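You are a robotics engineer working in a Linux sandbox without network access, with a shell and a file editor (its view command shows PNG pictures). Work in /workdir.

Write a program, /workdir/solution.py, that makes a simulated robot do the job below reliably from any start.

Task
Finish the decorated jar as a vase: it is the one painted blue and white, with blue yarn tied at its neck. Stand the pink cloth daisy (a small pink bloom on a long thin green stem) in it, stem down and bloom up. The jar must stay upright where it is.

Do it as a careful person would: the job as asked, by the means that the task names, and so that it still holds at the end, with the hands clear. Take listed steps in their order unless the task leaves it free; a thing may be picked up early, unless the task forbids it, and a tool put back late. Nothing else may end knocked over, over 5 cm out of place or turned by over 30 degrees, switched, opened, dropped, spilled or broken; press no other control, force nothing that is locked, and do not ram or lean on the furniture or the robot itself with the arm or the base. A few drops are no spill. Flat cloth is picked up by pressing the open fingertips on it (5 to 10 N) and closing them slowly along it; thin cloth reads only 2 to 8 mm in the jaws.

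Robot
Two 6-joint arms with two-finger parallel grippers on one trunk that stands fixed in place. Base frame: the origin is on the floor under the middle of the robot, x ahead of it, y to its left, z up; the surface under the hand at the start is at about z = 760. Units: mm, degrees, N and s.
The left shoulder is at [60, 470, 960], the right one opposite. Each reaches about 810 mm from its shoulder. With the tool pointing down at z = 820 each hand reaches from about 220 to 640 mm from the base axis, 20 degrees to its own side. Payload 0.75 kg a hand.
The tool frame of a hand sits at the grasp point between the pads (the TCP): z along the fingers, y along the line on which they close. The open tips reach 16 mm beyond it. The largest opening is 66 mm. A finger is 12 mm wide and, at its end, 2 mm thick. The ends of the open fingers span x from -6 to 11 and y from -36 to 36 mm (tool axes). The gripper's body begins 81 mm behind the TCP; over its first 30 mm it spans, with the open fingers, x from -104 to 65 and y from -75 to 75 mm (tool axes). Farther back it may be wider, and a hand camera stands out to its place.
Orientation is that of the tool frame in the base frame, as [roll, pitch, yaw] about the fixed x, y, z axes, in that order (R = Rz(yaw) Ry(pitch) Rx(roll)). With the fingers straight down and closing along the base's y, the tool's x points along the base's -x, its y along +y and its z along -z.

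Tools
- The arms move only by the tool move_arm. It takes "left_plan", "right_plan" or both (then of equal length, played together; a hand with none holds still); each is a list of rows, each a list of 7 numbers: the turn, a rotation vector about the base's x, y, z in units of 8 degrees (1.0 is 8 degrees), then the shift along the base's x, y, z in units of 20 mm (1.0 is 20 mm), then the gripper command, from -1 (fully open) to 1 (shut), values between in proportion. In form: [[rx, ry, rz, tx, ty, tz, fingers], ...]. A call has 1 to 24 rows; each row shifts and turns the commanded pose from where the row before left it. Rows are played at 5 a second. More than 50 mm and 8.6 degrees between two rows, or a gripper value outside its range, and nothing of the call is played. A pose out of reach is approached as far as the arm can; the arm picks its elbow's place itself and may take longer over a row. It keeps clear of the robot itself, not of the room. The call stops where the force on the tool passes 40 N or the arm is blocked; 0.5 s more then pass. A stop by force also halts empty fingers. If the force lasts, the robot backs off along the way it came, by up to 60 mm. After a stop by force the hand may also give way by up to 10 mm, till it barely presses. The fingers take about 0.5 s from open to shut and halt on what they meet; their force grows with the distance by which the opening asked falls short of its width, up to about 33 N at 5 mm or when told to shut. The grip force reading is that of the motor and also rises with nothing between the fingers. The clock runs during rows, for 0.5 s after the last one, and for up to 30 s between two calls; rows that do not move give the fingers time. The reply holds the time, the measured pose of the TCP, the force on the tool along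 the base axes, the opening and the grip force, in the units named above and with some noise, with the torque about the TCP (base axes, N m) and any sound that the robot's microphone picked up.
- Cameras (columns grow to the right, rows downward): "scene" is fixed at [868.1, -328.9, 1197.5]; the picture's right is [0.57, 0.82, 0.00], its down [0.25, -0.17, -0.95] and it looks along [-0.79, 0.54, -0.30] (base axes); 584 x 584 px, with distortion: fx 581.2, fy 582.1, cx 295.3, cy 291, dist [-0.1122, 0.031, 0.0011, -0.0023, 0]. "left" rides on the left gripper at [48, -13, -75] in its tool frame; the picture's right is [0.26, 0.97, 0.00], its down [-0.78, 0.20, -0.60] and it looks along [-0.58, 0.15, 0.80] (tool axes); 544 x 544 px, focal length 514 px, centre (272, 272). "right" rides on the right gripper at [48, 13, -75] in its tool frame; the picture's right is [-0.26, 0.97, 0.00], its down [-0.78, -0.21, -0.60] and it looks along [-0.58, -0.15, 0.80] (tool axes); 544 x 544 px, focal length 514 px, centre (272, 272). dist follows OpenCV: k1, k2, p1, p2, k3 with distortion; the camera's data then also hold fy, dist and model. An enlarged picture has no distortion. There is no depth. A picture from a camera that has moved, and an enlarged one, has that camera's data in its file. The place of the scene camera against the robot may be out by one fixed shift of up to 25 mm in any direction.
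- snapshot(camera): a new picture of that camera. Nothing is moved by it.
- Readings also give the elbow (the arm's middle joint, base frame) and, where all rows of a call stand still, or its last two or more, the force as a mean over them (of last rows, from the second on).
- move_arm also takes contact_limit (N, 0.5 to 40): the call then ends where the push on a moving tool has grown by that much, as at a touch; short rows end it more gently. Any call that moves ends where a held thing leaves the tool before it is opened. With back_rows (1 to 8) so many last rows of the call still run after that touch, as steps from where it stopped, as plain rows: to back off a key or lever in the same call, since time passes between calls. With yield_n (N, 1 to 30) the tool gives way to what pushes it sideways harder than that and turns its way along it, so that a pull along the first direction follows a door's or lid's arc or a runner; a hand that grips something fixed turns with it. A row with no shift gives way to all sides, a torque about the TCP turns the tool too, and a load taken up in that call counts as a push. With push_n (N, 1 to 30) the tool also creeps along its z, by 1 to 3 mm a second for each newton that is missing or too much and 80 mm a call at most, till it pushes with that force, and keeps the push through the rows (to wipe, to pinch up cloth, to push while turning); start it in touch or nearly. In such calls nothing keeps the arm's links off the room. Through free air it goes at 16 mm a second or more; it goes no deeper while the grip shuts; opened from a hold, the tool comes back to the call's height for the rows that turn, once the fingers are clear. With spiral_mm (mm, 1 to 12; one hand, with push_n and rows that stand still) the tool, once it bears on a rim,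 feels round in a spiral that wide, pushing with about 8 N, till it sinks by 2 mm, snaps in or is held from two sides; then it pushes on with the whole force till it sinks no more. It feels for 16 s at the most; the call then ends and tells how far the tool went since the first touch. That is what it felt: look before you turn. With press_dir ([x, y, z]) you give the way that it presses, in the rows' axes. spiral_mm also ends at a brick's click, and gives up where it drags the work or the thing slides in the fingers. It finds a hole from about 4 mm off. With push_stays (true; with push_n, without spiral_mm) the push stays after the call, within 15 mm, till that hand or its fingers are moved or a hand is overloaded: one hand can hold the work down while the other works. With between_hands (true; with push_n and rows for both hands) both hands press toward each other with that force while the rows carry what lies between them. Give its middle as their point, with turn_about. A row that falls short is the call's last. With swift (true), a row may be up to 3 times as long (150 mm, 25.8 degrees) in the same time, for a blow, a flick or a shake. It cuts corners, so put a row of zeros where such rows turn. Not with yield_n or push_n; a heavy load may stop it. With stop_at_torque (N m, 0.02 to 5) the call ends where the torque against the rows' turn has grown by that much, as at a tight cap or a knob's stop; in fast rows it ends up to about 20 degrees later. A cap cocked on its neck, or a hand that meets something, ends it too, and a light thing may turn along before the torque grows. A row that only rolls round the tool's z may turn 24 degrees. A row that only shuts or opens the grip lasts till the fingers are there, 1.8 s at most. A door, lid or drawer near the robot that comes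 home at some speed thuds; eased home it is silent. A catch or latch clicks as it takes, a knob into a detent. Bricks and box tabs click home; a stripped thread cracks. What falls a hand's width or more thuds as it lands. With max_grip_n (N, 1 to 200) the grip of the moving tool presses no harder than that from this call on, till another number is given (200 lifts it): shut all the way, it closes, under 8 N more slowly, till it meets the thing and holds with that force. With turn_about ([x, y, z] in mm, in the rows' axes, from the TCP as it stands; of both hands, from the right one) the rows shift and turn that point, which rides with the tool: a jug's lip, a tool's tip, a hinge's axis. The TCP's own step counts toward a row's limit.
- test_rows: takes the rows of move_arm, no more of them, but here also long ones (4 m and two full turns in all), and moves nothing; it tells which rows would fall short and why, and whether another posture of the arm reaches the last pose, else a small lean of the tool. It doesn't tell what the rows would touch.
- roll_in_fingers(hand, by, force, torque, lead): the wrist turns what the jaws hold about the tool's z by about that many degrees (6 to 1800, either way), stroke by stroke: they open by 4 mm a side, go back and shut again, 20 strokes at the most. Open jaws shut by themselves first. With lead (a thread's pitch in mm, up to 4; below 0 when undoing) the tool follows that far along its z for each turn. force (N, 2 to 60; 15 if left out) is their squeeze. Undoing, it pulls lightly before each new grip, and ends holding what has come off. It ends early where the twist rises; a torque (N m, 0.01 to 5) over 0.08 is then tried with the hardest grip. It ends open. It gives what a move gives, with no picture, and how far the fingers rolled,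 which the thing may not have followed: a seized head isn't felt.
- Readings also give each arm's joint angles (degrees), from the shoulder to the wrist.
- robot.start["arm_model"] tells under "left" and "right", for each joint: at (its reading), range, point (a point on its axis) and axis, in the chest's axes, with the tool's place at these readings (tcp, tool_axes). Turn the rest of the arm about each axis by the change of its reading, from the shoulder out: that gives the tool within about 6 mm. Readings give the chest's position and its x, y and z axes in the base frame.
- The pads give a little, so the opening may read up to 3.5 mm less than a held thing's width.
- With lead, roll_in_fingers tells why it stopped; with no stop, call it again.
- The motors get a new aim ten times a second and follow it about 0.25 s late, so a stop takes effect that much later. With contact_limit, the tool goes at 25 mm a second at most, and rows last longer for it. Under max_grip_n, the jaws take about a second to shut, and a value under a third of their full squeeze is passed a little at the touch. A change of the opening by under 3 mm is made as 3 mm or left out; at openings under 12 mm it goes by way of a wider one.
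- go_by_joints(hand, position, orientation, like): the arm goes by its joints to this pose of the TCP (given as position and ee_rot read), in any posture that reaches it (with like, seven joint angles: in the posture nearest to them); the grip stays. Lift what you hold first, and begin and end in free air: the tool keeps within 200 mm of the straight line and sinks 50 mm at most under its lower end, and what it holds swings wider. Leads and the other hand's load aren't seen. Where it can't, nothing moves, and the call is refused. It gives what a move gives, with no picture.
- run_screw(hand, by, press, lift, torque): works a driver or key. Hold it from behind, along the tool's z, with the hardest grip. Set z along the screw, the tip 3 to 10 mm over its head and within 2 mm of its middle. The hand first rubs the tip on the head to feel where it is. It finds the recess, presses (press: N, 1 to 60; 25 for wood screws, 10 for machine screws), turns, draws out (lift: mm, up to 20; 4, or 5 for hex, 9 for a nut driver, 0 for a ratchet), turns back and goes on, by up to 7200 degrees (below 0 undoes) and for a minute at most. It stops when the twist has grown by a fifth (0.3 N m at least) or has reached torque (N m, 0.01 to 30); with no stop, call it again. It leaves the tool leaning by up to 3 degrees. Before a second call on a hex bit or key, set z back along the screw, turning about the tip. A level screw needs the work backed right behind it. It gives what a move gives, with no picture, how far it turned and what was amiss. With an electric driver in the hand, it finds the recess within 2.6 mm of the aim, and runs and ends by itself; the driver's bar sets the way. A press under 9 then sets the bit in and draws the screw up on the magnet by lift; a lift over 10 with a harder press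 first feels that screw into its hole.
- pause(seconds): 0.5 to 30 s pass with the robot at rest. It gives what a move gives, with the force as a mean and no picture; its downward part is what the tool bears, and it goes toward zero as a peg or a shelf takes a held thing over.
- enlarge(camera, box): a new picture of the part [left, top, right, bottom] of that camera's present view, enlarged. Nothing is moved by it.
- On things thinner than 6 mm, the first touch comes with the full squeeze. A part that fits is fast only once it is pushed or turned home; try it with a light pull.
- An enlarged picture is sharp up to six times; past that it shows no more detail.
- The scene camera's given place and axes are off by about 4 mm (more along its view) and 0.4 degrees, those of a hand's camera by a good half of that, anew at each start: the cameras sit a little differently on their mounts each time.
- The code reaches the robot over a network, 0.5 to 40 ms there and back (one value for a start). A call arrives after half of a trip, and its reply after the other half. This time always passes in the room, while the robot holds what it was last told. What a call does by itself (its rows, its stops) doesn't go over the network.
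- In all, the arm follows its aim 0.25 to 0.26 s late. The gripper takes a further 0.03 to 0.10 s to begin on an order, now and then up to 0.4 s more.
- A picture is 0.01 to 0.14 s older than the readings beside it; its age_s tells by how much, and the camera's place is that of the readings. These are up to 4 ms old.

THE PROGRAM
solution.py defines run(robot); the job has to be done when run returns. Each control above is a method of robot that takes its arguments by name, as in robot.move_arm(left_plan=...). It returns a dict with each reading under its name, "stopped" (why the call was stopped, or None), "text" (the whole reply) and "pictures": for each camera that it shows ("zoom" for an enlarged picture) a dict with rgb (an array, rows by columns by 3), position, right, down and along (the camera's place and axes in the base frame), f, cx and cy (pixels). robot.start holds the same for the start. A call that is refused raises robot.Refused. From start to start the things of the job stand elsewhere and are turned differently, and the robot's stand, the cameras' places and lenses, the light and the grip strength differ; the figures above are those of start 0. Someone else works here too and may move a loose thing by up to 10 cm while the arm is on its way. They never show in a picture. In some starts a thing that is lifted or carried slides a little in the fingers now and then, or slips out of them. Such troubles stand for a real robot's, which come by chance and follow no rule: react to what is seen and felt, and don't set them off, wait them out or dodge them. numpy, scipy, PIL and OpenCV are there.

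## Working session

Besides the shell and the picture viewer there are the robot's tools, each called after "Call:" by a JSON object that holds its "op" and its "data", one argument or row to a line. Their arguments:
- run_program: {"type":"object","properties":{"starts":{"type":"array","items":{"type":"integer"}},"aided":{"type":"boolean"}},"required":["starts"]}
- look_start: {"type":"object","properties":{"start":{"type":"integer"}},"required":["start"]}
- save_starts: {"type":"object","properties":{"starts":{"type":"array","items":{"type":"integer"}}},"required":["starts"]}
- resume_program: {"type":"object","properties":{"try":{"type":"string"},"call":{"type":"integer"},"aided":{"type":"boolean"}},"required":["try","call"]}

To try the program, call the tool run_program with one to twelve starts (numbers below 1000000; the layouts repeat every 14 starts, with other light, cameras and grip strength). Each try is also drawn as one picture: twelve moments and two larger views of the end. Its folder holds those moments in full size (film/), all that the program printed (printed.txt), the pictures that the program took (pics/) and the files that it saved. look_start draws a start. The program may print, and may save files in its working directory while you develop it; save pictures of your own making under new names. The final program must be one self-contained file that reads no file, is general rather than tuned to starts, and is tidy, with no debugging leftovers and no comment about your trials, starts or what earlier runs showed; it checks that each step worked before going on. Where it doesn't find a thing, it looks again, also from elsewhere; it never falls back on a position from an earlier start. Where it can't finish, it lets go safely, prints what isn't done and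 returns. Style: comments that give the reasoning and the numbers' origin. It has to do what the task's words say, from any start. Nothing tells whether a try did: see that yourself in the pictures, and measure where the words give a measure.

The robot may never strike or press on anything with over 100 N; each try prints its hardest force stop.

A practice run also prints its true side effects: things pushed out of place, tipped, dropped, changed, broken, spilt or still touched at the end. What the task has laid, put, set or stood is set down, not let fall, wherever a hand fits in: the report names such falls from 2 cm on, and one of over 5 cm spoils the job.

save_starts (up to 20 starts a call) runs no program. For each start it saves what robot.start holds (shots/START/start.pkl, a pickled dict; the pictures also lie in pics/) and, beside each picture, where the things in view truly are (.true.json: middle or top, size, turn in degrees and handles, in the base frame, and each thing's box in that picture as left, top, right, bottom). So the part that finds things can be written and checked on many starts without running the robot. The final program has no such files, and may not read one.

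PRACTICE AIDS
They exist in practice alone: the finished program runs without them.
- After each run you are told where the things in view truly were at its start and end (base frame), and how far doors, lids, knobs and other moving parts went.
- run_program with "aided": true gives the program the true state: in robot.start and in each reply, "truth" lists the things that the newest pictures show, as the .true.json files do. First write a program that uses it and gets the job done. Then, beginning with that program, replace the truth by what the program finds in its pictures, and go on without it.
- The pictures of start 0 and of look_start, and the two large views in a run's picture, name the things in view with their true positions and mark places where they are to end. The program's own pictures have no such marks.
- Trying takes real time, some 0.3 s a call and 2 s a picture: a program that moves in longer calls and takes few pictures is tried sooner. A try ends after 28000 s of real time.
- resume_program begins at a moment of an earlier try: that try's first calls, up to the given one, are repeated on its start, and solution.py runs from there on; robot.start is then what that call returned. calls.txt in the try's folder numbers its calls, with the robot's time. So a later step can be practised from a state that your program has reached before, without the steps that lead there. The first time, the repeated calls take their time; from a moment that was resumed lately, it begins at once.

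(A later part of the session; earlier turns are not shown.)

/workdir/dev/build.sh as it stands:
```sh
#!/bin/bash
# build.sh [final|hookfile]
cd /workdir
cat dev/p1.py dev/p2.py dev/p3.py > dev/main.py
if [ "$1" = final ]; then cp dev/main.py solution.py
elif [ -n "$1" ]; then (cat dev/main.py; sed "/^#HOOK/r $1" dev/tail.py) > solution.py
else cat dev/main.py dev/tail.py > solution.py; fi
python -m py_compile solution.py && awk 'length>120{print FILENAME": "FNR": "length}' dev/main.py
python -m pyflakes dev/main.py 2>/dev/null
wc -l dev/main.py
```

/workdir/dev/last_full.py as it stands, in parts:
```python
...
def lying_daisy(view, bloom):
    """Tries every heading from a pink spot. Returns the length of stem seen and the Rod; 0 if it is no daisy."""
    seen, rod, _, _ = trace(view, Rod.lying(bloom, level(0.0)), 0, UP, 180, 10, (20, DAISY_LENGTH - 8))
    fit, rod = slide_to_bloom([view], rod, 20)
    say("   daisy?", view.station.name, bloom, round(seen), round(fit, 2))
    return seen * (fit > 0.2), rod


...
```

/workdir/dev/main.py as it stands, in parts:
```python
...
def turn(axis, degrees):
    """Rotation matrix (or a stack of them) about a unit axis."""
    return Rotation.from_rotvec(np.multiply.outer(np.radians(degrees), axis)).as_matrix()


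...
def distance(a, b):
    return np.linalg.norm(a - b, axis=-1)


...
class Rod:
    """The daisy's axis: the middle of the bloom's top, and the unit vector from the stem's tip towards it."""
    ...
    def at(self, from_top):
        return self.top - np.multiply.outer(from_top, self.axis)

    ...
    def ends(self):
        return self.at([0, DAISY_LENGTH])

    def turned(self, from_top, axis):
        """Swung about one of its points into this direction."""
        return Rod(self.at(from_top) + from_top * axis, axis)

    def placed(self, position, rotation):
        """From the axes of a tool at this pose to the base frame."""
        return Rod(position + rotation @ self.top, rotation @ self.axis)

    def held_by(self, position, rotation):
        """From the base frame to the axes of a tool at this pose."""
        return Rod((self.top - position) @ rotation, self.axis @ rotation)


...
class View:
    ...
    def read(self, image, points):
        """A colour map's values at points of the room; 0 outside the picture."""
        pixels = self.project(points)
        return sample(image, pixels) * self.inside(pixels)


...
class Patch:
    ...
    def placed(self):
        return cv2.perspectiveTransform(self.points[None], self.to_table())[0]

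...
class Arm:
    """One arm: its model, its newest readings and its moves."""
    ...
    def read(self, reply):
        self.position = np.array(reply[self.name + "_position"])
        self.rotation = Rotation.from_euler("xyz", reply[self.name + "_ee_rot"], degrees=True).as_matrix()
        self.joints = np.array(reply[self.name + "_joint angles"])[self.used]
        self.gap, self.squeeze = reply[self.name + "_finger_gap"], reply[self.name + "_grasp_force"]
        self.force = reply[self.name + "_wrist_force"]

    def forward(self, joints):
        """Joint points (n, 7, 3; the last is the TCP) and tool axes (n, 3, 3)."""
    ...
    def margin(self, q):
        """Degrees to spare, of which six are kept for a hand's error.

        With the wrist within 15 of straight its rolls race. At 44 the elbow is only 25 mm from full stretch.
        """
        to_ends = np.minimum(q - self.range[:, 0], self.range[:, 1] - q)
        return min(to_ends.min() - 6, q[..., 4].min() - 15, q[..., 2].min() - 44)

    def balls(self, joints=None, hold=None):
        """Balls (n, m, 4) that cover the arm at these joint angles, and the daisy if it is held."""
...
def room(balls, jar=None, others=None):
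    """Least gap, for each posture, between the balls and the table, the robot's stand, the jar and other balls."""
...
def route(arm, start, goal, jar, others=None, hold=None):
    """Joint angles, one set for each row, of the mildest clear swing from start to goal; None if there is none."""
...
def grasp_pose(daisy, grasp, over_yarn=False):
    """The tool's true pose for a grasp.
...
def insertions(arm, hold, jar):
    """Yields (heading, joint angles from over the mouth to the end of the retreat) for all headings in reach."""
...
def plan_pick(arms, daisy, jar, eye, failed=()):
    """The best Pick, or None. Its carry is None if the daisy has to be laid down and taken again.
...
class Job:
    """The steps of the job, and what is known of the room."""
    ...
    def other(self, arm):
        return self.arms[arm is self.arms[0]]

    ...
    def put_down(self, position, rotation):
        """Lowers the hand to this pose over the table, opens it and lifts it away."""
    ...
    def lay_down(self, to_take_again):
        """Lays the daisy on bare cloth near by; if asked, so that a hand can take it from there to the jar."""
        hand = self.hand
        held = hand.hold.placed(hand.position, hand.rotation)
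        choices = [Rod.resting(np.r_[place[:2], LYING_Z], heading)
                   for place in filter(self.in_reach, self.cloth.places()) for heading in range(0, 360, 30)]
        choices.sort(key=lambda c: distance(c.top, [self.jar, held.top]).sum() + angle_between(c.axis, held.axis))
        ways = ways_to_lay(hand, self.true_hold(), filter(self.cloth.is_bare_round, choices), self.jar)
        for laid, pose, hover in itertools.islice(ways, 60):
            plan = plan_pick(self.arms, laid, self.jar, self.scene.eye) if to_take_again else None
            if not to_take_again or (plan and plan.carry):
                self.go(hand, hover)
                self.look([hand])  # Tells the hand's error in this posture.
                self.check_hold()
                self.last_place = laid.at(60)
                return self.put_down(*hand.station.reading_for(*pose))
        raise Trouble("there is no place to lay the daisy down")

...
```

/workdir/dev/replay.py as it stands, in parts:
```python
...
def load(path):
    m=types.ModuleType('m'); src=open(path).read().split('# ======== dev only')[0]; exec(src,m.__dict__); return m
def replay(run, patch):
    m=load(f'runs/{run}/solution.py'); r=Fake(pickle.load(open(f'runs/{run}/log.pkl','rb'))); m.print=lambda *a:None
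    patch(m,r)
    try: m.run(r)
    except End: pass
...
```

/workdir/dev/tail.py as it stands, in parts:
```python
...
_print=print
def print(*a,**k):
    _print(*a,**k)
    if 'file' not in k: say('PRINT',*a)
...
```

View /workdir/runs/056_start827/film.png

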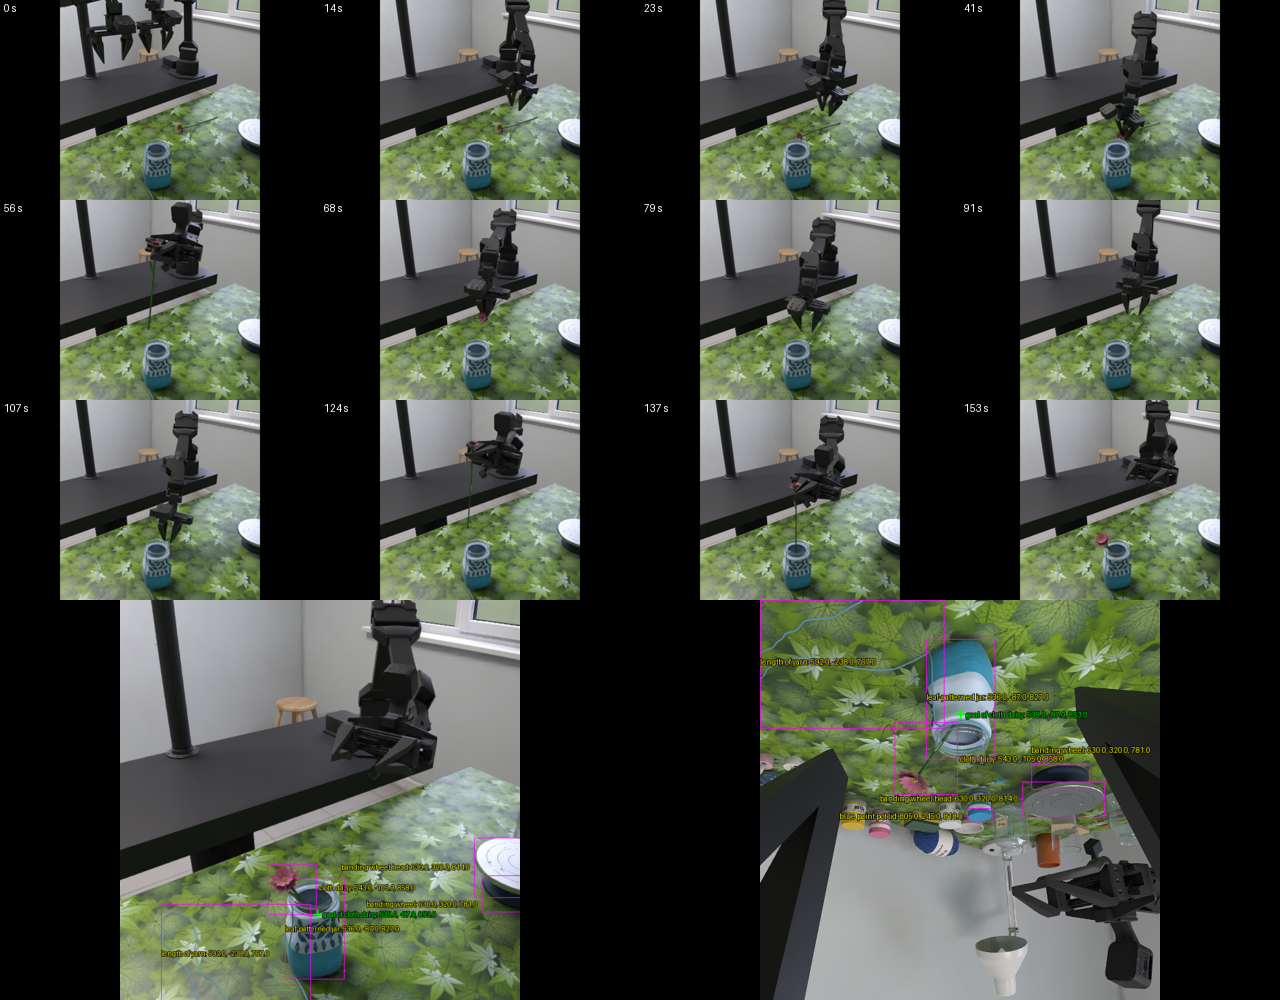

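```bash
cd /workdir && sed -n 120,200p runs/056_start827/say.txt; grep -l "PUT DOWN" runs/0[3-5]*/say.txt | tr '\n' ' '; cat dev/tail.py; cat dev/e_mc.py | head -80
```

```text
[115 100s]   lying moved [-0.   1.3  1.9] height [19.9  3.2] 
[119 104s]     settle left [-0.3  0.  -0.4] calls 4 
[120 107s] fingers 0.4 gap 19.7 at [444.   33.5 800.3] 
[123 110s]     settle left [ 0.6 -0.4 -1. ] calls 3 
[124 112s] fingers 1.0 gap 1.4 at [442.7  33.  783.5] 
[129 116s] look [('s', 861, ([  0.3,  -0.2,  -0.2,  16.3,   6.4, -14.2])), ('l', 106, ([-1. , -1. ,  1.8, -3.4, -1. ,  3.9]))] jar [536.9 -88.9 760. ] 
[129 116s]     bloom 0.0 slid 0.0 
[129 116s] holds True gap 1.4 calls 0 
[132 118s] look [('s', 861, ([  0.3,  -0.2,  -0.2,  16.3,   6.4, -14.2])), ('r', 309, ([ 0.1,  0.7, -1.1, -0.9,  1.6, -1.5]))] jar [535.6 -86.7 760. ] 
[134 124s] holds True gap 1.4 calls 0 
[138 125s] look [('s', 861, ([  0.3,  -0.2,  -0.2,  16.3,   6.4, -14.2])), ('r', 309, ([ 0.1,  0.7, -1.1, -0.9,  1.6, -1.5]))] jar [536.  -87.9 760. ] 
[138 125s]     traces ['s', 'r'] [('r', 145, 160), ('s', 142, 160)] spread 80 
[138 125s]     bloom 0.59 slid -7.9 
[138 125s]   held tip [ -2.4 -25.  206.3] moved [[ -5.8   0.6  -7.9]  [ -8.  -11.1  -7.2]] tilt 5.1 swing 3 rimgap 13 
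[142 130s]     settle left [-0.4  1.2  7.5] calls 4 
[142 130s] holds True gap 1.4 calls 0 
[147 131s] look [('s', 861, ([  0.3,  -0.2,  -0.2,  16.3,   6.4, -14.2])), ('r', 309, ([ 0.1,  0.7, -1.1, -0.9,  1.6, -1.5]))] jar [534.8 -87.4 760. ] 
[147 131s]     traces ['s', 'r'] [('r', 153, 160), ('s', 142, 160)] spread 80 
[147 131s]     bloom 0.59 slid 2.9 
[147 131s]   held tip [ -0.6  -0.3 155.4] moved [[-0.5 -0.7  2.9]  [ 0.4 -0.6  2.9]] tilt 0.8 swing 3 rimgap 13 
[150 136s]     settle left [1.  0.3 2.2] calls 3 
[150 136s] holds True gap 1.4 calls 0 
[155 136s] look [('s', 861, ([  0.3,  -0.2,  -0.2,  16.3,   6.4, -14.2])), ('r', 309, ([ 0.1,  0.7, -1.1, -0.9,  1.6, -1.5]))] jar [534.6 -87.3 760. ] 
[155 136s]     traces ['s', 'r'] [('r', 138, 141), ('s', 130, 141)] spread 81 
[155 136s]     bloom 0.61 slid -1.4 
[155 136s]   held tip [ -2.7   0.1 106.4] moved [[-1.1 -0.4 -1.4]  [-1.2  0.4 -1.4]] tilt 0.3 swing 3 rimgap 13 
[157 140s]     settle left [-0.   0.1 -0.1] calls 2 
[157 140s] holds True gap 1.4 calls 0 
[162 141s] look [('s', 861, ([  0.3,  -0.2,  -0.2,  16.3,   6.4, -14.2])), ('r', 309, ([ 0.1,  0.7, -1.1, -0.9,  1.6, -1.5]))] jar [534.9 -86.8 760. ] 
[162 141s]     traces ['s', 'r'] [('r', 88, 88), ('s', 78, 88)] spread 81 
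[162 141s]     bloom 0.67 slid -0.5 
[162 141s]   held tip [-1.7  0.2 54.6] moved [[-0.3 -0.9 -0.5]  [-2.5  1.2 -0.5]] tilt 0.6 swing 2 rimgap 12 
[165 146s] fingers -1.0 gap 65.6 at [546.4 -90.4 958.4] 
[172 153s] look [('s', 861, ([  0.3,  -0.2,  -0.2,  16.3,   6.4, -14.2])), ('r', 309, ([ 0.1,  0.7, -1.1, -0.9,  1.6, -1.5]))] jar [534.2 -87.2 760. ] 
[172 153s]     traces ['s', 'r'] [('r', 54, 60), ('s', 50, 60)] spread 23 
[172 153s]     stands_in True [ 20.6 -57.2 195.1] 
[172 153s] stands True 
[172 153s] PRINT The daisy stands in the jar. 
runs/033_start10/say.txt runs/033_start5/say.txt runs/034_start16/say.txt runs/034_start19/say.txt runs/034_start20/say.txt runs/034_start27/say.txt runs/051_start0/say.txt runs/051_start10/say.txt runs/051_start11/say.txt runs/051_start13/say.txt runs/051_start4/say.txt runs/051_start6/say.txt runs/051_start8/say.txt runs/056_start827/say.txt 

# ======== dev only ========
import pickle, io, time, traceback, functools
np.set_printoptions(precision=1, suppress=True, linewidth=250)
_lines = []
class Log:
    def __init__(s, robot): s.r=robot; s.start=robot.start; s.Refused=robot.Refused; s.log=[('start',{},robot.start,'start')]; s.tag=''; s.clock=0
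    def __getattr__(s, name):
        def f(**kw):
            out=getattr(s.r,name)(**kw)
            tag=[fr.name for fr in traceback.extract_stack() if fr.name in ('locate','pick_up','bring_over_jar','stand_in_jar','stands','lay_down','holds')]
            s.log.append((name,kw,out,tag[-1] if tag else '')); s.clock=out.get('clock',s.clock)
            if out.get('stopped'): say('STOPPED',out['stopped'])
            if 'sound' in out.get('text',''): say('SOUND',[l for l in out['text'].split('\n') if 'sound' in l])
            return out
        return f
_robot=None
def say(*words):
    b=io.StringIO(); print(f'[{len(_robot.log)-1} {_robot.clock:.0f}s]' if _robot else '',*words,file=b); _lines.append(b.getvalue().replace('\n',' ').replace('array','').replace('np.float32','').replace('np.float64',''))
def _wrap(owner,name,after,before=None):
    old=owner[name] if isinstance(owner,dict) else getattr(owner,name)
    @functools.wraps(old)
    def f(*a,**k):
        pre=before(*a,**k) if before else None
        out=old(*a,**k); after(out,pre,*a,**k); return out
    if isinstance(owner,dict): owner[name]=f
    else: setattr(owner,name,f)
G=globals()
_wrap(Job,'look',lambda o,p,s,*a,**k: say('look',[(v.station.name[0],v.station.matches,v.station.error) for v in o],'jar',s.jar if s.jar_seen else None))
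_wrap(Job,'aim',lambda o,p,s,arm,*a,**k: say('aim',arm.name,o,arm.joints))
_wrap(Job,'park',lambda o,p,s,arm: say('park',arm.name))
_wrap(Job,'spot_daisy',lambda o,p,s,v: say('spot',o and o.ends()))
_wrap(Job,'stands',lambda o,p,s,*a: say('stands',o))
_wrap(Job,'holds',lambda o,p,s: say('holds',o,'gap',s.hand.gap,'calls',len(_robot.log)-p),lambda s:len(_robot.log))
_wrap(Job,'follow_daisy',lambda o,p,s,**k: say('  lying moved',s.daisy.at(s.grasp.from_top)-p.at(s.grasp.from_top),'height',s.daisy.at([s.grasp.from_top,DAISY_LENGTH])[:,2]-TABLE_Z),lambda s,**k:s.daisy)
_wrap(Job,'measure',lambda o,p,s,thorough: say('  held tip',o[0].tip-s.jar,'moved',o[0].ends()-p.ends(),'tilt',round(angle_between(o[0].axis,UP),1),'swing',round(angle_between(s.hand.hold.axis,s.pinched.axis)),'rimgap',round(rim_gap(s.true_hold(),s.jar))),lambda s,thorough:s.hand.hold.placed(s.hand.position,s.hand.rotation))
_wrap(Job,'put_down',lambda o,p,s,*a: say('PUT DOWN'))
_wrap(Arm,'fingers',lambda o,p,s,g,**k: say('fingers',g,'gap',s.gap,'at',s.position))
_wrap(Arm,'settle',lambda o,p,s,pos,rot,*a,**k: say('    settle left',pos-s.position,'calls',len(_robot.log)-p),lambda *a,**k:len(_robot.log))
_wrap(G,'plan_pick',lambda o,p,*a: say('plan',o and (round(o.cost),o.arm.name,tuple(o.grasp),o.carry and o.carry.heading),'cpu',round(time.process_time()-p,1)),lambda *a:time.process_time())
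_wrap(G,'traces_near',lambda o,p,views,*a: say('    traces',[v.station.name[0] for v in views],[(t.view.station.name[0],round(t.seen),round(np.ptp(t.marks))) for t in o],'spread',round(spread_of(o))))
_wrap(G,'slide_to_bloom',lambda o,p,views,rod,reach: say('    bloom',round(float(o[0]),2),'slid',round((o[1].top-rod.top)@rod.axis,1)))
_wrap(G,'resting_daisy',lambda o,p,view,bloom: say('   resting',view.station.name,round(o.seen),o.rod.ends()))
_wrap(G,'yarn_under',lambda o,p,*a: o and say('    yarn under'))
_wrap(G,'stands_in',lambda o,p,jar,bloom,views: say('    stands_in',o,bloom-jar))
_print=print
def print(*a,**k):
    _print(*a,**k)
    if 'file' not in k: say('PRINT',*a)
#HOOK
_run=run
def run(robot):
    global _robot
    _robot=Log(robot); t=time.process_time()
    try: _run(_robot)
    finally:
        pickle.dump(_robot.log,open('log.pkl','wb')); open('say.txt','w').write('\n'.join(_lines)+'\n'); _print('cpu',round(time.process_time()-t))
import sys,pickle,numpy as np,time
sys.path.insert(0,'dev')
from replay import load
np.set_printoptions(precision=0,suppress=True,linewidth=200)
m=load('dev/main.py')
class R: pass
log=pickle.load(open('runs/021_start322/log.pkl','rb')); r=R(); r.start=log[0][2]
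arms=[m.Arm(r,n) for n in('left','right')]
eye=np.array(r.start['pictures']['scene']['position'])
rng=np.random.default_rng(int(sys.argv[1])); n=0; out=[]
t=time.time()
while n<int(sys.argv[2]):
    jar=np.array([rng.uniform(380,570),rng.uniform(-340,150),760])
    mid=jar+rng.uniform(120,340)*m.level(rng.uniform(0,360)); h=rng.uniform(0,360)
    d=m.Rod.resting(np.r_[(mid+107*m.level(h))[:2],m.LYING_Z],h)
    pts=d.at(np.linspace(0,215,12))
    if pts[:,0].min()<260 or m.distance(pts[:,:2],jar[:2]).min()<75 or mid[0]>540: continue
    # one arm has both within the task's reach
    ok=[a for a in arms if m.distance(mid[:2],a.shoulder[:2])<600 and m.distance(jar[:2],a.shoulder[:2])<740]
    if not ok: continue
    n+=1
    p=m.plan_pick(arms,d,jar,eye)
    s='none' if p is None else 'carry' if p.carry else 'relay'
    out.append(s)
    if s!='carry': print(s,'jar',jar[:2],'top',d.top[:2],'tip',d.tip[:2],p and (p.arm.name,tuple(p.grasp)),[m.reaches_jar(a,jar) for a in arms],'d',[round(m.distance(d.top[:2],a.shoulder[:2])) for a in arms],flush=True)
from collections import Counter
print(Counter(out),round(time.time()-t))
```

```bash
cd /workdir && cat dev/replay.py | head -40; cat > dev/e_827.py <<'EOF'
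import sys,pickle,numpy as np
sys.path.insert(0,'dev')
from replay import load
np.set_printoptions(precision=0,suppress=True,linewidth=200)
m=load('dev/main.py')
class R: pass
log=pickle.load(open('runs/056_start827/log.pkl','rb')); r=R(); r.start=log[0][2]
arms=[m.Arm(r,n) for n in('left','right')]
eye=np.array(r.start['pictures']['scene']['position'])
jar=np.array([535,-87,760.])
d=m.Rod([388.1,27.2,779.8],np.array([388.1,27.2,779.8])-[398.2,241.3,762])
p=m.plan_pick(arms,d,jar,eye)
print(p.cost,p.arm.name,p.grasp,p.carry.heading); print(p.carry.joints, p.arm.margin(p.carry.joints)); print(p.arm.range)
hold=d.held_by(*m.grasp_pose(d,p.grasp))
print([(h,round(p.arm.margin(j),1)) for h,j in m.insertions(p.arm,hold,jar)])
for k in (64,70):
    print(k,log[k][0],log[k][2].get('left_joint angles'))
for k in range(61,72):
    if log[k][0]=='move_arm': print(k,log[k][2]['left_joint angles'],log[k][2]['left_position'])
for sw in (-8,-5,-3,3,5,8):
    h2=hold.turned(32,m.turn(np.array([0,1.,0]),sw)@hold.axis)
    print(sw,[(h,round(p.arm.margin(j),1)) for h,j in m.insertions(p.arm,h2,jar)])
    h2=hold.turned(32,m.turn(np.array([0,0,1.]),sw)@hold.axis)
    print('  z',sw,[(h,round(p.arm.margin(j),1)) for h,j in m.insertions(p.arm,h2,jar)])
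EOF
python3 dev/e_827.py
```

```text
import pickle, types, sys, numpy as np
np.set_printoptions(precision=1, suppress=True, linewidth=200)
class End(BaseException): pass
class Fake:
    class Refused(Exception): pass
    def __init__(s, log): s.log=log; s.i=0; s.start=log[0][2]
    def __getattr__(s,name):
        def f(**kw):
            s.i+=1
            if s.i>=len(s.log) or s.log[s.i][0]!=name: raise End()
            return s.log[s.i][2]
        return f
def load(path):
    m=types.ModuleType('m'); src=open(path).read().split('# ======== dev only')[0]; exec(src,m.__dict__); return m
def replay(run, patch):
    m=load(f'runs/{run}/solution.py'); r=Fake(pickle.load(open(f'runs/{run}/log.pkl','rb'))); m.print=lambda *a:None
    patch(m,r)
    try: m.run(r)
    except End: pass
def looks(m, run):
    """Yields (index, job, views, tag) for each look in a log, with module m's vision."""
    log=pickle.load(open(f'runs/{run}/log.pkl','rb')); r=Fake(log); job=m.Job(r); views=[]; inlook=False
    for i,(name,kw,out,tag) in enumerate(log):
        if i==0: continue
        if name in('snapshot','enlarge'):
            if inlook:
                r.i=i-1; views.append(job.take(kw['camera'],kw.get('box'))); last=tag
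            continue
        if views: yield i-1,job,views,last
        views=[]; inlook=name=='pause'
        for arm in job.arms:
            if name=='pause' or arm.name+'_plan' in kw: arm.read(out)
            if arm.name+'_plan' in kw: arm.moved=True
    if views: yield len(log)-1,job,views,last
77.02783958422637 left Grasp(from_top=32, side=-1, tilt=-5, roll=0) 290
[[  42.   42.   52.  108.   29. -107.]
 [  42.   50.   63.  132.   39. -137.]
 [  42.   55.   59.  124.   34. -131.]
 [  36.   38.   93.  132.   49. -146.]] 8.325779979383334
[[-175.  175.]
 [-104.   70.]
 [   2.  178.]
 [-175.  175.]
 [-105.  126.]
 [-175.  175.]]
[(290, np.float64(8.3)), (300, np.float64(3.7)), (320, np.float64(2.9)), (330, np.float64(9.1))]
64 snapshot None
70 snapshot None
62 [45.4, 34.3, 0.0, 59.2, 59.9, 46.2, -77.4] [428.7, -81.1, 1076.2]
63 [42.9, 43.2, 0.0, 47.7, 105.6, 26.1, -103.9] [536.5, -87.4, 1154.5]
69 [44.8, 43.2, 0.0, 46.4, 75.0, 15.8, -76.1] [548.5, -89.9, 1127.7]
-8 [(290, np.float64(3.3)), (330, np.float64(4.1))]
  z -8 [(290, np.float64(8.4)), (320, np.float64(2.9)), (330, np.float64(9.0))]
-5 [(290, np.float64(5.6)), (300, np.float64(0.0)), (330, np.float64(6.4))]
  z -5 [(290, np.float64(8.4)), (300, np.float64(2.2)), (320, np.float64(2.9)), (330, np.float64(9.0))]
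-3 [(290, np.float64(6.8)), (300, np.float64(1.1)), (320, np.float64(0.1)), (330, np.float64(7.6))]
  z -3 [(290, np.float64(8.4)), (300, np.float64(3.7)), (320, np.float64(2.9)), (330, np.float64(9.1))]
3 [(290, np.float64(8.3)), (300, np.float64(5.5)), (320, np.float64(4.2)), (330, np.float64(8.6))]
  z 3 [(290, np.float64(8.3)), (300, np.float64(3.7)), (320, np.float64(2.8)), (330, np.float64(9.1))]
5 [(290, np.float64(7.5)), (300, np.float64(4.6)), (320, np.float64(3.3)), (330, np.float64(7.8))]
  z 5 [(290, np.float64(8.3)), (300, np.float64(3.7)), (320, np.float64(0.8)), (330, np.float64(9.1))]
8 [(290, np.float64(6.2)), (300, np.float64(3.4)), (320, np.float64(2.2)), (330, np.float64(6.5)), (340, np.float64(0.4))]
  z 8 [(290, np.float64(8.2)), (300, np.float64(3.7)), (330, np.float64(9.2))]
```

```bash
cd /workdir && cp dev/p3.py dev/p3_v5.bak && cp dev/main.py dev/main_v5.py && python3 - <<'EOF'
p='dev/p3.py'; s=open(p).read()
old="""                self.last_place = laid.at(60)
                return self.put_down("""
new="""                self.last_place = laid.at(60)
                self.picks[-1] = self.picks[-1][0], laid.top  # It has not led to the jar, so it counts as failed.
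                return self.put_down("""
assert s.count(old)==1
open(p,'w').write(s.replace(old,new))
EOF
cat dev/h_relay.py; cat runs/051_start0/solution.py | sed -n '/^#HOOK/,/^_run=run/p'
```

```text
# hook: the arm that would be chosen first is made unable to reach the jar, and must hand the daisy on over the table
_pp=plan_pick; _ins=insertions; _first=[]
def insertions(arm,hold,jar):
    if not _first or arm is not _first[0]:
        yield from _ins(arm,hold,jar)
def plan_pick(arms,daisy,jar,eye,failed=()):
    if _first: return _pp(arms,daisy,jar,eye,failed)
    arm=_pp(arms,daisy,jar,eye).arm
    other=[a for a in arms if a is not arm][0]
    if not reaches_jar(other,jar):
        _print('HOOK other arm cannot reach'); _first.append(None); return _pp(arms,daisy,jar,eye)
    _first.append(arm)
    out=_pp([arm],daisy,jar,eye); _print('HOOK',arm.name,out.grasp,out.carry)
    return out
#HOOK
# hook: force odd grasps, chosen by the start's readings
_pp=plan_pick; _n=[0]
def plan_pick(arms,daisy,jar,eye,failed=()):
    global GRASPS
    _n[0]+=1
    if _n[0]>1: return _pp(arms,daisy,jar,eye,failed)
    k=int(abs(daisy.top[0])*1e6+abs(daisy.top[1])*1e5)%6
    sel=[lambda g:g.roll==20 and g.from_top<50, lambda g:g.roll==-20 and g.from_top<50, lambda g:abs(g.roll)==20 and g.from_top==135, lambda g:abs(g.roll)==20 and g.from_top==170, lambda g:abs(g.roll)==20 and g.tilt==-30 and g.from_top==170, lambda g:abs(g.roll)==20 and g.tilt==-30 and g.from_top<50][k]
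    full=GRASPS; rj=reaches_jar
    able=[a for a in arms if rj(a,jar)]
    G['reaches_jar']=lambda a,j:a in able
    GRASPS=[g for g in full if sel(g)]
    out=_pp(arms,daisy,jar,eye)
    GRASPS=full; G['reaches_jar']=rj
    _print('HOOK',k,out and out.grasp,out and bool(out.carry))
    return out or _pp(arms,daisy,jar,eye)
_run=run
```

```bash
cd /workdir && cat > dev/h_again.py <<'EOF'
# hook: the first hold is declared unfit once it is over the jar
_boj=Job.bring_over_jar; _n=[0]
def _b(s):
    h=_boj(s); _n[0]+=1
    return h if _n[0]>1 else None
Job.bring_over_jar=_b
_pp=plan_pick
def plan_pick(arms,daisy,jar,eye,failed=None):
    out=_pp(arms,daisy,jar,eye,failed or ())
    if failed is not None: _print('HOOK failed',len(failed),out and (out.arm.name,tuple(out.grasp),bool(out.carry)))
    return out
EOF
dev/build.sh dev/h_again.py
```

```text
1481 dev/main.py
```

Call:
{"op": "run_program", "data": {
  "starts": [827,1,2,3,4,5,6,7],
  "aided": true
}}

```text
start 827: the program ran to its end; ended at 141 s after 160 calls; force stops 0; side effects: none; picture: runs/057_start827/film.png
truly, at the start (base frame, mm): cloth daisy middle [404.0, 233.0, 781.0], turned -93.0 degrees; leaf-patterned jar middle [536.0, -87.0, 827.0], turned 67.0 degrees
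truly, at the end (base frame, mm): cloth daisy middle [555.0, -86.0, 862.0], turned -44.0 degrees; leaf-patterned jar middle [536.0, -87.0, 827.0], turned 67.0 degrees; length of yarn middle [592.0, -238.0, 767.0]
truly, parts that move: banding wheel head turns from 0 (shut) to 360 (open) degrees: -0 at the start, -0 to -0 on the way, -0 at the end
HOOK failed 0 ('left', (32, -1, -5, 0), True)
HOOK failed 1 ('left', (32, -1, -15, 0), True)
The daisy stands in the jar.
cpu 16

start 1: the program ran to its end; ended at 150 s after 169 calls; force stops 0; side effects: none; picture: runs/057_start1/film.png
truly, at the start (base frame, mm): cloth daisy middle [404.0, 233.0, 781.0], turned -93.0 degrees; leaf-patterned jar middle [536.0, -87.0, 827.0], turned 67.0 degrees; banding wheel head middle [630.0, 320.0, 814.0], turned to -0.0 degrees (shut 0.0, open 360.0)
truly, at the end (base frame, mm): cloth daisy middle [551.0, -99.0, 859.0], turned -56.0 degrees; leaf-patterned jar middle [536.0, -87.0, 827.0], turned 67.0 degrees; length of yarn middle [592.0, -238.0, 767.0]
truly, parts that move: banding wheel head turns from 0 (shut) to 360 (open) degrees: -0 at the start, -0 to -0 on the way, -0 at the end; white tea light button slides from 0 (shut) to 2 (open) mm: -0 at the start, -0 to -0 on the way, -0 at the end
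HOOK failed 0 ('left', (32, -1, -5, 0), True)
Trouble: the daisy is no longer where it was seen
HOOK failed 0 ('left', (32, -1, -5, 0), True)
HOOK failed 0 ('left', (32, -1, -5, 0), True)
The daisy stands in the jar.
cpu 20

start 2: the program ran to its end; ended at 112 s after 124 calls; force stops 0; side effects: none; picture: runs/057_start2/film.png
truly, at the start (base frame, mm): cloth daisy middle [216.0, -702.0, 781.0], turned -162.0 degrees; leaf-patterned jar middle [34.0, -927.0, 827.0], turned 44.0 degrees
truly, at the end (base frame, mm): cloth daisy middle [33.0, -928.0, 868.0], turned -115.0 degrees; leaf-patterned jar middle [34.0, -927.0, 827.0], turned 44.0 degrees; length of yarn middle [27.0, -1088.0, 767.0]
truly, parts that move: banding wheel head turns from 0 (shut) to 360 (open) degrees: -0 at the start, -0 to -0 on the way, -0 at the end
HOOK failed 0 ('right', (32, -1, 5, 0), True)
Trouble: the daisy is no longer where it was seen
HOOK failed 0 ('right', (32, -1, 5, 0), True)
Trouble: there is no clear way for the right arm
The daisy stands in the jar.
cpu 15

start 3: the program ran to its end; ended at 134 s after 143 calls; force stops 0; side effects: none; picture: runs/057_start3/film.png
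truly, at the start (base frame, mm): cloth daisy middle [390.0, 196.0, 780.0], turned -137.0 degrees; leaf-patterned jar middle [545.0, 79.0, 827.0], turned 99.0 degrees; length of yarn middle [465.0, 102.0, 767.0]
truly, at the end (base frame, mm): cloth daisy middle [548.0, 83.0, 869.0], turned -13.0 degrees; leaf-patterned jar middle [545.0, 79.0, 827.0], turned 99.0 degrees; length of yarn middle [465.0, 102.0, 767.0]
truly, parts that move: banding wheel head turns from 0 (shut) to 360 (open) degrees: -0 at the start, -0 to -0 on the way, -0 at the end
HOOK failed 0 ('left', (32, -1, 5, 0), True)
HOOK failed 1 ('left', (32, -1, -5, 0), True)
The daisy stands in the jar.
cpu 16

start 4: the program ran to its end; ended at 116 s after 139 calls; force stops 0; side effects: none; picture: runs/057_start4/film.png
truly, at the start (base frame, mm): cloth daisy middle [406.0, 242.0, 781.0], turned -35.0 degrees; leaf-patterned jar middle [411.0, -44.0, 827.0], turned 176.0 degrees; length of yarn middle [536.0, 58.0, 767.0]
truly, at the end (base frame, mm): cloth daisy middle [418.0, -48.0, 868.0], turned -93.0 degrees; leaf-patterned jar middle [411.0, -44.0, 827.0], turned 176.0 degrees; length of yarn middle [536.0, 58.0, 767.0]
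truly, parts that move: banding wheel head turns from 0 (shut) to 360 (open) degrees: -0 at the start, -0 to -0 on the way, -0 at the end
HOOK failed 0 ('left', (32, -1, 5, 0), True)
HOOK failed 1 ('left', (32, -1, -5, 0), True)
The daisy stands in the jar.
cpu 13

start 5: the program ran to its end; ended at 132 s after 156 calls; force stops 0; side effects: none; picture: runs/057_start5/film.png
truly, at the start (base frame, mm): cloth daisy middle [377.0, 164.0, 781.0], turned -150.0 degrees; leaf-patterned jar middle [488.0, -59.0, 827.0], turned -97.0 degrees; length of yarn middle [396.0, 74.0, 752.0]; banding wheel head middle [630.0, 320.0, 814.0], turned to -0.0 degrees (shut 0.0, open 360.0)
truly, at the end (base frame, mm): cloth daisy middle [489.0, -61.0, 868.0], turned -52.0 degrees; leaf-patterned jar middle [488.0, -59.0, 827.0], turned -97.0 degrees; length of yarn middle [396.0, 74.0, 752.0]
truly, parts that move: banding wheel head turns from 0 (shut) to 360 (open) degrees: -0 at the start, -0 to -0 on the way, -0 at the end
HOOK failed 0 ('left', (32, -1, 5, 0), True)
HOOK failed 1 ('left', (32, -1, 5, 0), True)
The daisy stands in the jar.
cpu 14

start 6: the program ran to its end; ended at 173 s after 188 calls; force stops 0; side effects: none; picture: runs/057_start6/film.png
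truly, at the start (base frame, mm): cloth daisy middle [498.0, 105.0, 781.0], turned 75.0 degrees; leaf-patterned jar middle [458.0, -85.0, 827.0], turned 63.0 degrees
truly, at the end (base frame, mm): cloth daisy middle [455.0, -105.0, 858.0], turned -76.0 degrees; leaf-patterned jar middle [458.0, -85.0, 827.0], turned 63.0 degrees; length of yarn middle [488.0, -241.0, 708.0]
truly, parts that move: banding wheel head turns from 0 (shut) to 360 (open) degrees: -0 at the start, -0 to -0 on the way, -0 at the end
HOOK failed 0 ('left', (32, -1, 5, 0), True)
Trouble: the daisy is no longer where it was seen
HOOK failed 0 ('left', (32, -1, 5, 0), True)
HOOK failed 0 ('left', (32, -1, -5, -10), True)
The daisy stands in the jar.
cpu 21

start 7: the program ran to its end; ended at 136 s after 145 calls; force stops 0; side effects: none; picture: runs/057_start7/film.png
truly, at the start (base frame, mm): cloth daisy middle [419.0, 75.0, 781.0], turned 98.0 degrees; leaf-patterned jar middle [443.0, -114.0, 827.0], turned 1.0 degrees; length of yarn middle [327.0, -226.0, 767.0]
truly, at the end (base frame, mm): cloth daisy middle [452.0, -130.0, 861.0], turned -91.0 degrees; leaf-patterned jar middle [443.0, -114.0, 827.0], turned 1.0 degrees; length of yarn middle [327.0, -226.0, 767.0]; banding wheel head middle [630.0, 220.0, 814.0], turned to -0.0 degrees (shut 0.0, open 360.0); banding wheel middle [630.0, 220.0, 781.0], turned -90.0 degrees
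truly, parts that move: banding wheel head turns from 0 (shut) to 360 (open) degrees: -0 at the start, -0 to -0 on the way, -0 at the end
HOOK failed 0 ('left', (32, -1, 5, 0), True)
HOOK failed 0 ('left', (32, -1, -5, 10), True)
The daisy stands in the jar.
cpu 14
```

```bash
cd /workdir && grep -v "bloom\|traces" runs/057_start2/say.txt | sed -n '/fingers 1.0/,$p' | cut -c1-220 | head -40; for s in 1 6 7; do echo == $s; grep -A12 "PUT DOWN" runs/057_start$s/say.txt | grep "spot"; grep -B4 "PUT DOWN" runs/057_start$s/say.txt | cut -c1-200; grep "held tip" runs/057_start$s/say.txt | head -3; done
```

```text
[49 46s] fingers 1.0 gap 0.0 at [ 197.3 -786.6  777.4] 
[54 50s] look [('s', 732, ([ 0. ,  0.2, -0.4,  0.6,  2.2, -9.5])), ('r', 83, ([ 2.5,  0.9, -2.5,  1.6,  3.2,  1.6]))] jar [  27.3 -934.   760. ] 
[55 50s] holds True gap 0.0 calls 1 
[58 51s] look [('s', 732, ([ 0. ,  0.2, -0.4,  0.6,  2.2, -9.5])), ('l', 234, ([-0.9, -3.9, -3.5, -4. , -2.5,  4.9]))] jar [  22.  -932.1  760. ] 
[60 56s] holds True gap 0.0 calls 1 
[65 57s] look [('s', 732, ([ 0. ,  0.2, -0.4,  0.6,  2.2, -9.5])), ('l', 234, ([-0.9, -3.9, -3.5, -4. , -2.5,  4.9]))] jar [  21.7 -930.3  760. ] 
[65 57s]   held tip [  5.   -7.6 205.7] moved [[ 1.9  6.4  0.5]  [-1.9 -0.2  0.6]] tilt 1.7 swing 2 rimgap 36 
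[67 60s]     settle left [-0.3  1.   1.2] calls 2 
[68 60s] holds True gap 0.0 calls 1 
[73 61s] look [('s', 732, ([ 0. ,  0.2, -0.4,  0.6,  2.2, -9.5])), ('l', 234, ([-0.9, -3.9, -3.5, -4. , -2.5,  4.9]))] jar [  22.  -930.2  760. ] 
[73 61s]   held tip [  0.1  -1.4 157.8] moved [[-0.2 -1.6 -1. ]  [ 0.7 -0.8 -1. ]] tilt 0.4 swing 2 rimgap 36 
[73 61s] plan (45, 'right', (32, -1, 5, -10), 200) cpu 0.2 
[75 71s] park left 
[76 72s] park left 
[76 72s] PRINT Trouble: there is no clear way for the right arm 
[77 72s] holds True gap 0.0 calls 1 
[80 73s] look [('s', 732, ([ 0. ,  0.2, -0.4,  0.6,  2.2, -9.5])), ('l', 0, ([-0.9, -3.9, -3.5, -4. , -2.5,  4.9]))] jar [  26.3 -933.4  760. ] 
[82 82s] aim left True [103.   21.8  59.6 -13.3  58.    4.9] 
[84 84s] holds True gap 0.0 calls 1 
[89 85s] look [('s', 807, ([ 0. ,  0.2, -0.4,  0.5,  2.6, -9.7])), ('l', 225, ([-0.9, -3.9, -3.4, -4.3, -2.1,  4.7]))] jar [  21.8 -930.   760. ] 
[89 85s]   held tip [  1.8  -3.2 183.7] moved [[-3.1 -0.4  0.7]  [-4.2 -1.5  0.7]] tilt 1.3 swing 2 rimgap 36 
[93 91s]     settle left [ 0.7 -0.8  2.7] calls 4 
[94 91s] holds True gap 0.0 calls 1 
[99 92s] look [('s', 807, ([ 0. ,  0.2, -0.4,  0.5,  2.6, -9.7])), ('l', 225, ([-0.9, -3.9, -3.4, -4.3, -2.1,  4.7]))] jar [  21.4 -929.3  760. ] 
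[99 92s]   held tip [ -0.2  -0.9 158.7] moved [[-0.3  0.8  1.4]  [ 0.3 -2.4  1.4]] tilt 0.4 swing 3 rimgap 37 
[101 95s]     settle left [-1.   0.4 -0.6] calls 2 
[102 95s] holds True gap 0.0 calls 1 
[107 96s] look [('s', 807, ([ 0. ,  0.2, -0.4,  0.5,  2.6, -9.7])), ('l', 225, ([-0.9, -3.9, -3.4, -4.3, -2.1,  4.7]))] jar [  21.3 -929.4  760. ] 
[107 96s]   held tip [  0.3  -2.8 111. ] moved [[ 1.3 -1.5  0.4]  [-0.8 -1.9  0.4]] tilt 0.6 swing 3 rimgap 38 
[108 99s]     settle left [ 0.1  0.  -0.8] calls 1 
[109 99s] holds True gap 0.0 calls 1 
[114 100s] look [('s', 807, ([ 0. ,  0.2, -0.4,  0.5,  2.6, -9.7])), ('l', 225, ([-0.9, -3.9, -3.4, -4.3, -2.1,  4.7]))] jar [  21.3 -930.8  760. ] 
[114 100s]   held tip [-0.4 -2.8 57.6] moved [[ 1.1  2.6  1.7]  [-0.9 -5.3  1.8]] tilt 1.8 swing 5 rimgap 40 
[117 106s] fingers -1.0 gap 65.9 at [  21.4 -937.   948.6] 
[124 112s] look [('s', 807, ([ 0. ,  0.2, -0.4,  0.5,  2.6, -9.7])), ('l', 225, ([-0.9, -3.9, -3.4, -4.3, -2.1,  4.7]))] jar [  22.  -930.1  760. ] 
[124 112s]     stands_in True [-17.  -49.8 202.5] 
[124 112s] stands True 
[124 112s] PRINT The daisy stands in the jar. 
== 1
[90 83s] spot None 
[79 72s] look [('s', 1289, ([  0.1,  -0.1,  -0.1, -13.3,  -6.5, -13. ])), ('l', 217, ([-1.1, -1.5,  1.4, -6.3, -3.6,  4. ]))] jar [536.5 -86.4 760. ] 
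[80 72s] holds True gap 0.0 calls 1 
[82 76s]     settle left [-1.1 -0.2  1.4] calls 2 
[84 79s] fingers -0.3 gap 42.9 at [431.4  17.2 786.6] 
[85 82s] PUT DOWN 
[68 60s]   held tip [-10.   -2.5 212.7] moved [[ -2.5   2.4  -1.5]  [-15.8   6.9  -1.3]] tilt 3.0 swing 4 rimgap 19 
[74 63s]   held tip [ -2.    1.2 159.3] moved [[-0.1 -1.9 -2. ]  [-1.9  0.3 -2. ]] tilt 0.9 swing 4 rimgap 18 
[135 124s]   held tip [  0.9 -18.2 215.6] moved [[-24.2  -2.1  -6.2]  [-13.5  -7.4  -5.4]] tilt 5.7 swing 3 rimgap 25 
== 6
[108 105s] spot None 
[97 95s] look [('s', 950, ([-0.2, -0.3, -0.5,  4.9, 13.3, -4.9])), ('l', 76, ([-5.2,  0.6,  2. , -3.8,  0.8,  1. ]))] jar [457.9 -82.1 760. ] 
[98 95s] holds True gap 0.0 calls 1 
[100 99s]     settle left [-0.4  1.3  0.6] calls 2 
[102 102s] fingers -0.3 gap 43.2 at [440.5  73.5 788.2] 
[103 104s] PUT DOWN 
[85 82s]   held tip [-23.2   3.1 203.6] moved [[-15.3  10.6  -3.5]  [-20.6   0.3  -3.4]] tilt 3.8 swing 3 rimgap 35 
[92 86s]   held tip [ -1.8   1.7 155.8] moved [[ 4.   3.  -3.7]  [-2.4  3.2 -3.6]] tilt 1.7 swing 4 rimgap 33 
[157 149s]   held tip [ 10.2   6.1 220. ] moved [[ 7.7 22.4  7.8]  [ 3.4 14.9  8.2]] tilt 4.0 swing 2 rimgap 23 
== 7
[73 75s] spot [[367.7 -38.6 779.9]  [359.8 175.5 762.1]] 
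[62 64s] look [('s', 640, ([  0.1,   0.2,  -0.3,  16.1,  -2.1, -12.8])), ('l', 68, ([  3.7,   2.3,   1.1,  -2.6, -11.5,   4.4]))] jar [ 443.1 -107.9  760. ] 
[62 64s] holds True gap 1.4 calls 0 
[64 68s]     settle left [-0.3 -0.2  1.3] calls 2 
[66 72s] fingers -0.3 gap 42.4 at [352.8  -6.3 780.7] 
[67 74s] PUT DOWN 
[44 46s]   held tip [-15.6   0.1 201.6] moved [[ -1.    4.5  -5.5]  [-13.5  -1.8  -4.6]] tilt 6.2 swing 4 rimgap 32 
[50 50s]   held tip [ -0.5   5.6 157.2] moved [[ 2.1 -0.3 -4.2]  [-0.8  6.  -4.1]] tilt 1.8 swing 4 rimgap 30 
[57 54s]   held tip [ -1.6   0.6 158.8] moved [[ 2.7  1.8  0.2]  [-1.9  1.2  0.2]] tilt 0.9 swing 5 rimgap 29 
```

View /workdir/runs/057_start2/film.png

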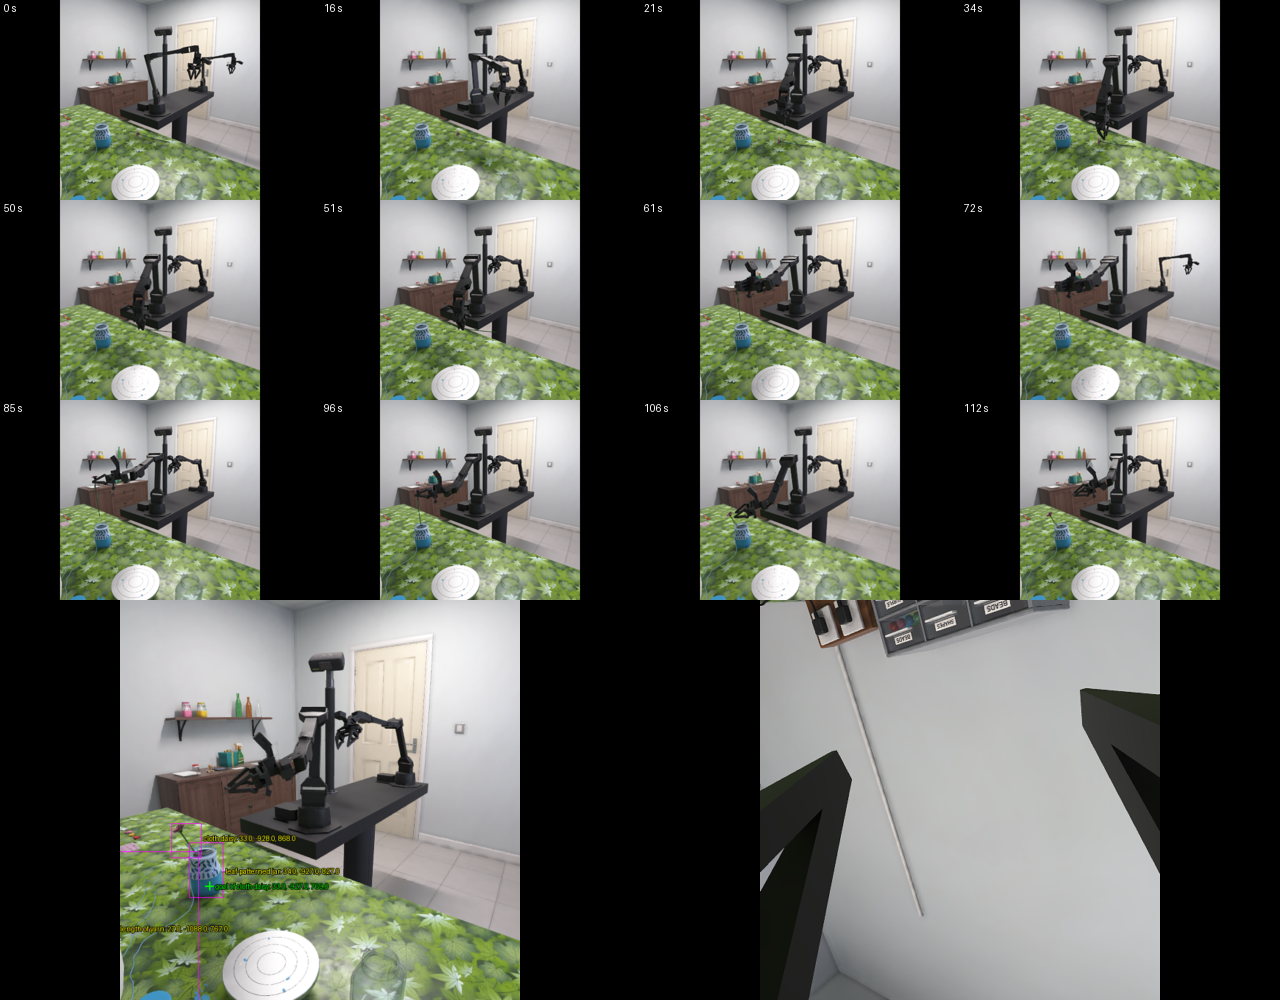

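```bash
cd /workdir && cat > dev/e_go.py <<'EOF'
import sys,pickle,numpy as np
sys.path.insert(0,'dev')
from replay import *
def patch(m,r):
    boj=m.Job.bring_over_jar; n=[0]
    def b(s):
        h=boj(s); n[0]+=1
        return h if n[0]>1 else None
    m.Job.bring_over_jar=b
    go=m.Job.go
    def g(s,arm,joints):
        o=s.other(arm); b=arm.balls(joints)
        c=b[0,:,:3]
        print(r.i,'go',arm.name,'route',m.route(arm,arm.joints,joints,s.jar,o.balls()) is not None,'room',m.room(b,None,o.balls()),'no others',m.room(b),'no daisy',m.room(b[:,:-8]),
          'plank',(m.distance(c,np.clip(c,*m.PLANK))-b[0,:,3]).round()[-8:], arm.hold and arm.hold.placed(*[x[0] for x in (arm.forward(joints)[0][:,6],arm.forward(joints)[1])]).ends())
        return go(s,arm,joints)
    m.Job.go=g
    wl=m.ways_to_lay
    def w(*a):
        for x in wl(*a):
            print('   way',x[0].ends().ravel()); yield x
    m.ways_to_lay=w
    sp=m.Job.spot_daisy
    def s_(s,v):
        o=sp(s,v); print(r.i,'spot',o and o.ends().ravel()); return o
    m.Job.spot_daisy=s_
for run in sys.argv[1:]:
    print('==',run); replay(run,patch)
EOF
python3 dev/e_go.py 057_start2 057_start1 057_start6 057_start7
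```

```text
== 057_start2
5 spot [ 102.5 -736.   779.7  307.4 -673.2  761.9]
7 go right route True room [57.6] no others [57.6] no daisy [82.1] plank [100. 136. 148. 118. 127.  69. 114.  58.] None
23 spot [ 180.4 -799.8  779.9  365.8 -692.3  762.1]
24 go right route True room [82.1] no others [82.1] no daisy [82.1] plank [132. 187. 191. 173. 187. 114. 179. 114.] None
58 go right route True room [82.1] no others [82.1] no daisy [82.1] plank [426. 420. 399. 380. 361. 345. 330. 318.] [[  22.1 -932.2 1170. ]
 [  22.1 -932.2  955. ]]
   way [ 100.  -850.   779.5  100.  -635.7  761.7]
73 go right route True room [4.9] no others [4.9] no daisy [82.1] plank [201. 186. 156. 125.  94.  64.  33.   5.] [[  96.9 -850.4  865.5]
 [  96.9 -636.2  847.7]]
82 go right route True room [82.1] no others [82.1] no daisy [82.1] plank [427. 421. 400. 381. 362. 346. 332. 319.] [[  26.5 -933.4 1170. ]
 [  26.5 -933.4  955. ]]
== 057_start1
6 spot [404.1 124.2 780.3 415.6 338.2 762.5]
7 go left route True room [82.1] no others [82.1] no daisy [82.1] plank [199. 245. 258. 246. 271. 192. 266. 199.] None
25 spot [380.7  33.3 780.1 393.9 247.1 762.3]
26 go left route True room [82.1] no others [82.1] no daisy [82.1] plank [181. 225. 239. 226. 249. 171. 243. 177.] None
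== 057_start6
5 spot [532.4 217.8 779.4 476.6  10.9 761.6]
6 go left route True room [82.] no others [82.] no daisy [82.] plank [392. 360. 363. 336. 296. 375. 306. 371.] None
19 spot None
27 spot None
33 spot None
39 spot [398.2 184.  779.8 415.3 -29.6 762. ]
40 go left route True room [82.] no others [82.] no daisy [82.] plank [287. 232. 248. 245. 187. 266. 194. 260.] None
== 057_start7
5 spot [409.  190.9 779.9 434.8 -21.8 762.1]
7 go left route True room [82.] no others [82.] no daisy [82.] plank [299. 241. 258. 259. 199. 278. 207. 273.] None
38 go left route True room [82.] no others [82.] no daisy [82.] plank [409. 402. 380. 359. 340. 322. 307. 294.] [[ 440.8 -112.5 1169.9]
 [ 440.8 -112.5  954.9]]
   way [350.  -50.  779.5 350.  164.3 761.7]
57 go left route True room [80.5] no others [80.5] no daisy [82.] plank [171. 186. 186. 186. 186. 186. 185. 185.] [[355.3 -41.9 863.3]
 [355.3 172.4 845.5]]
73 spot [367.7 -38.6 779.9 359.8 175.5 762.1]
74 go left route True room [82.] no others [82.] no daisy [82.] plank [134. 186. 195. 177. 209. 128. 206. 139.] None
106 go left route True room [82.] no others [82.] no daisy [82.] plank [409. 402. 380. 359. 340. 322. 307. 294.] [[ 441.  -110.1 1169.8]
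 [ 441.  -110.1  954.8]]
```

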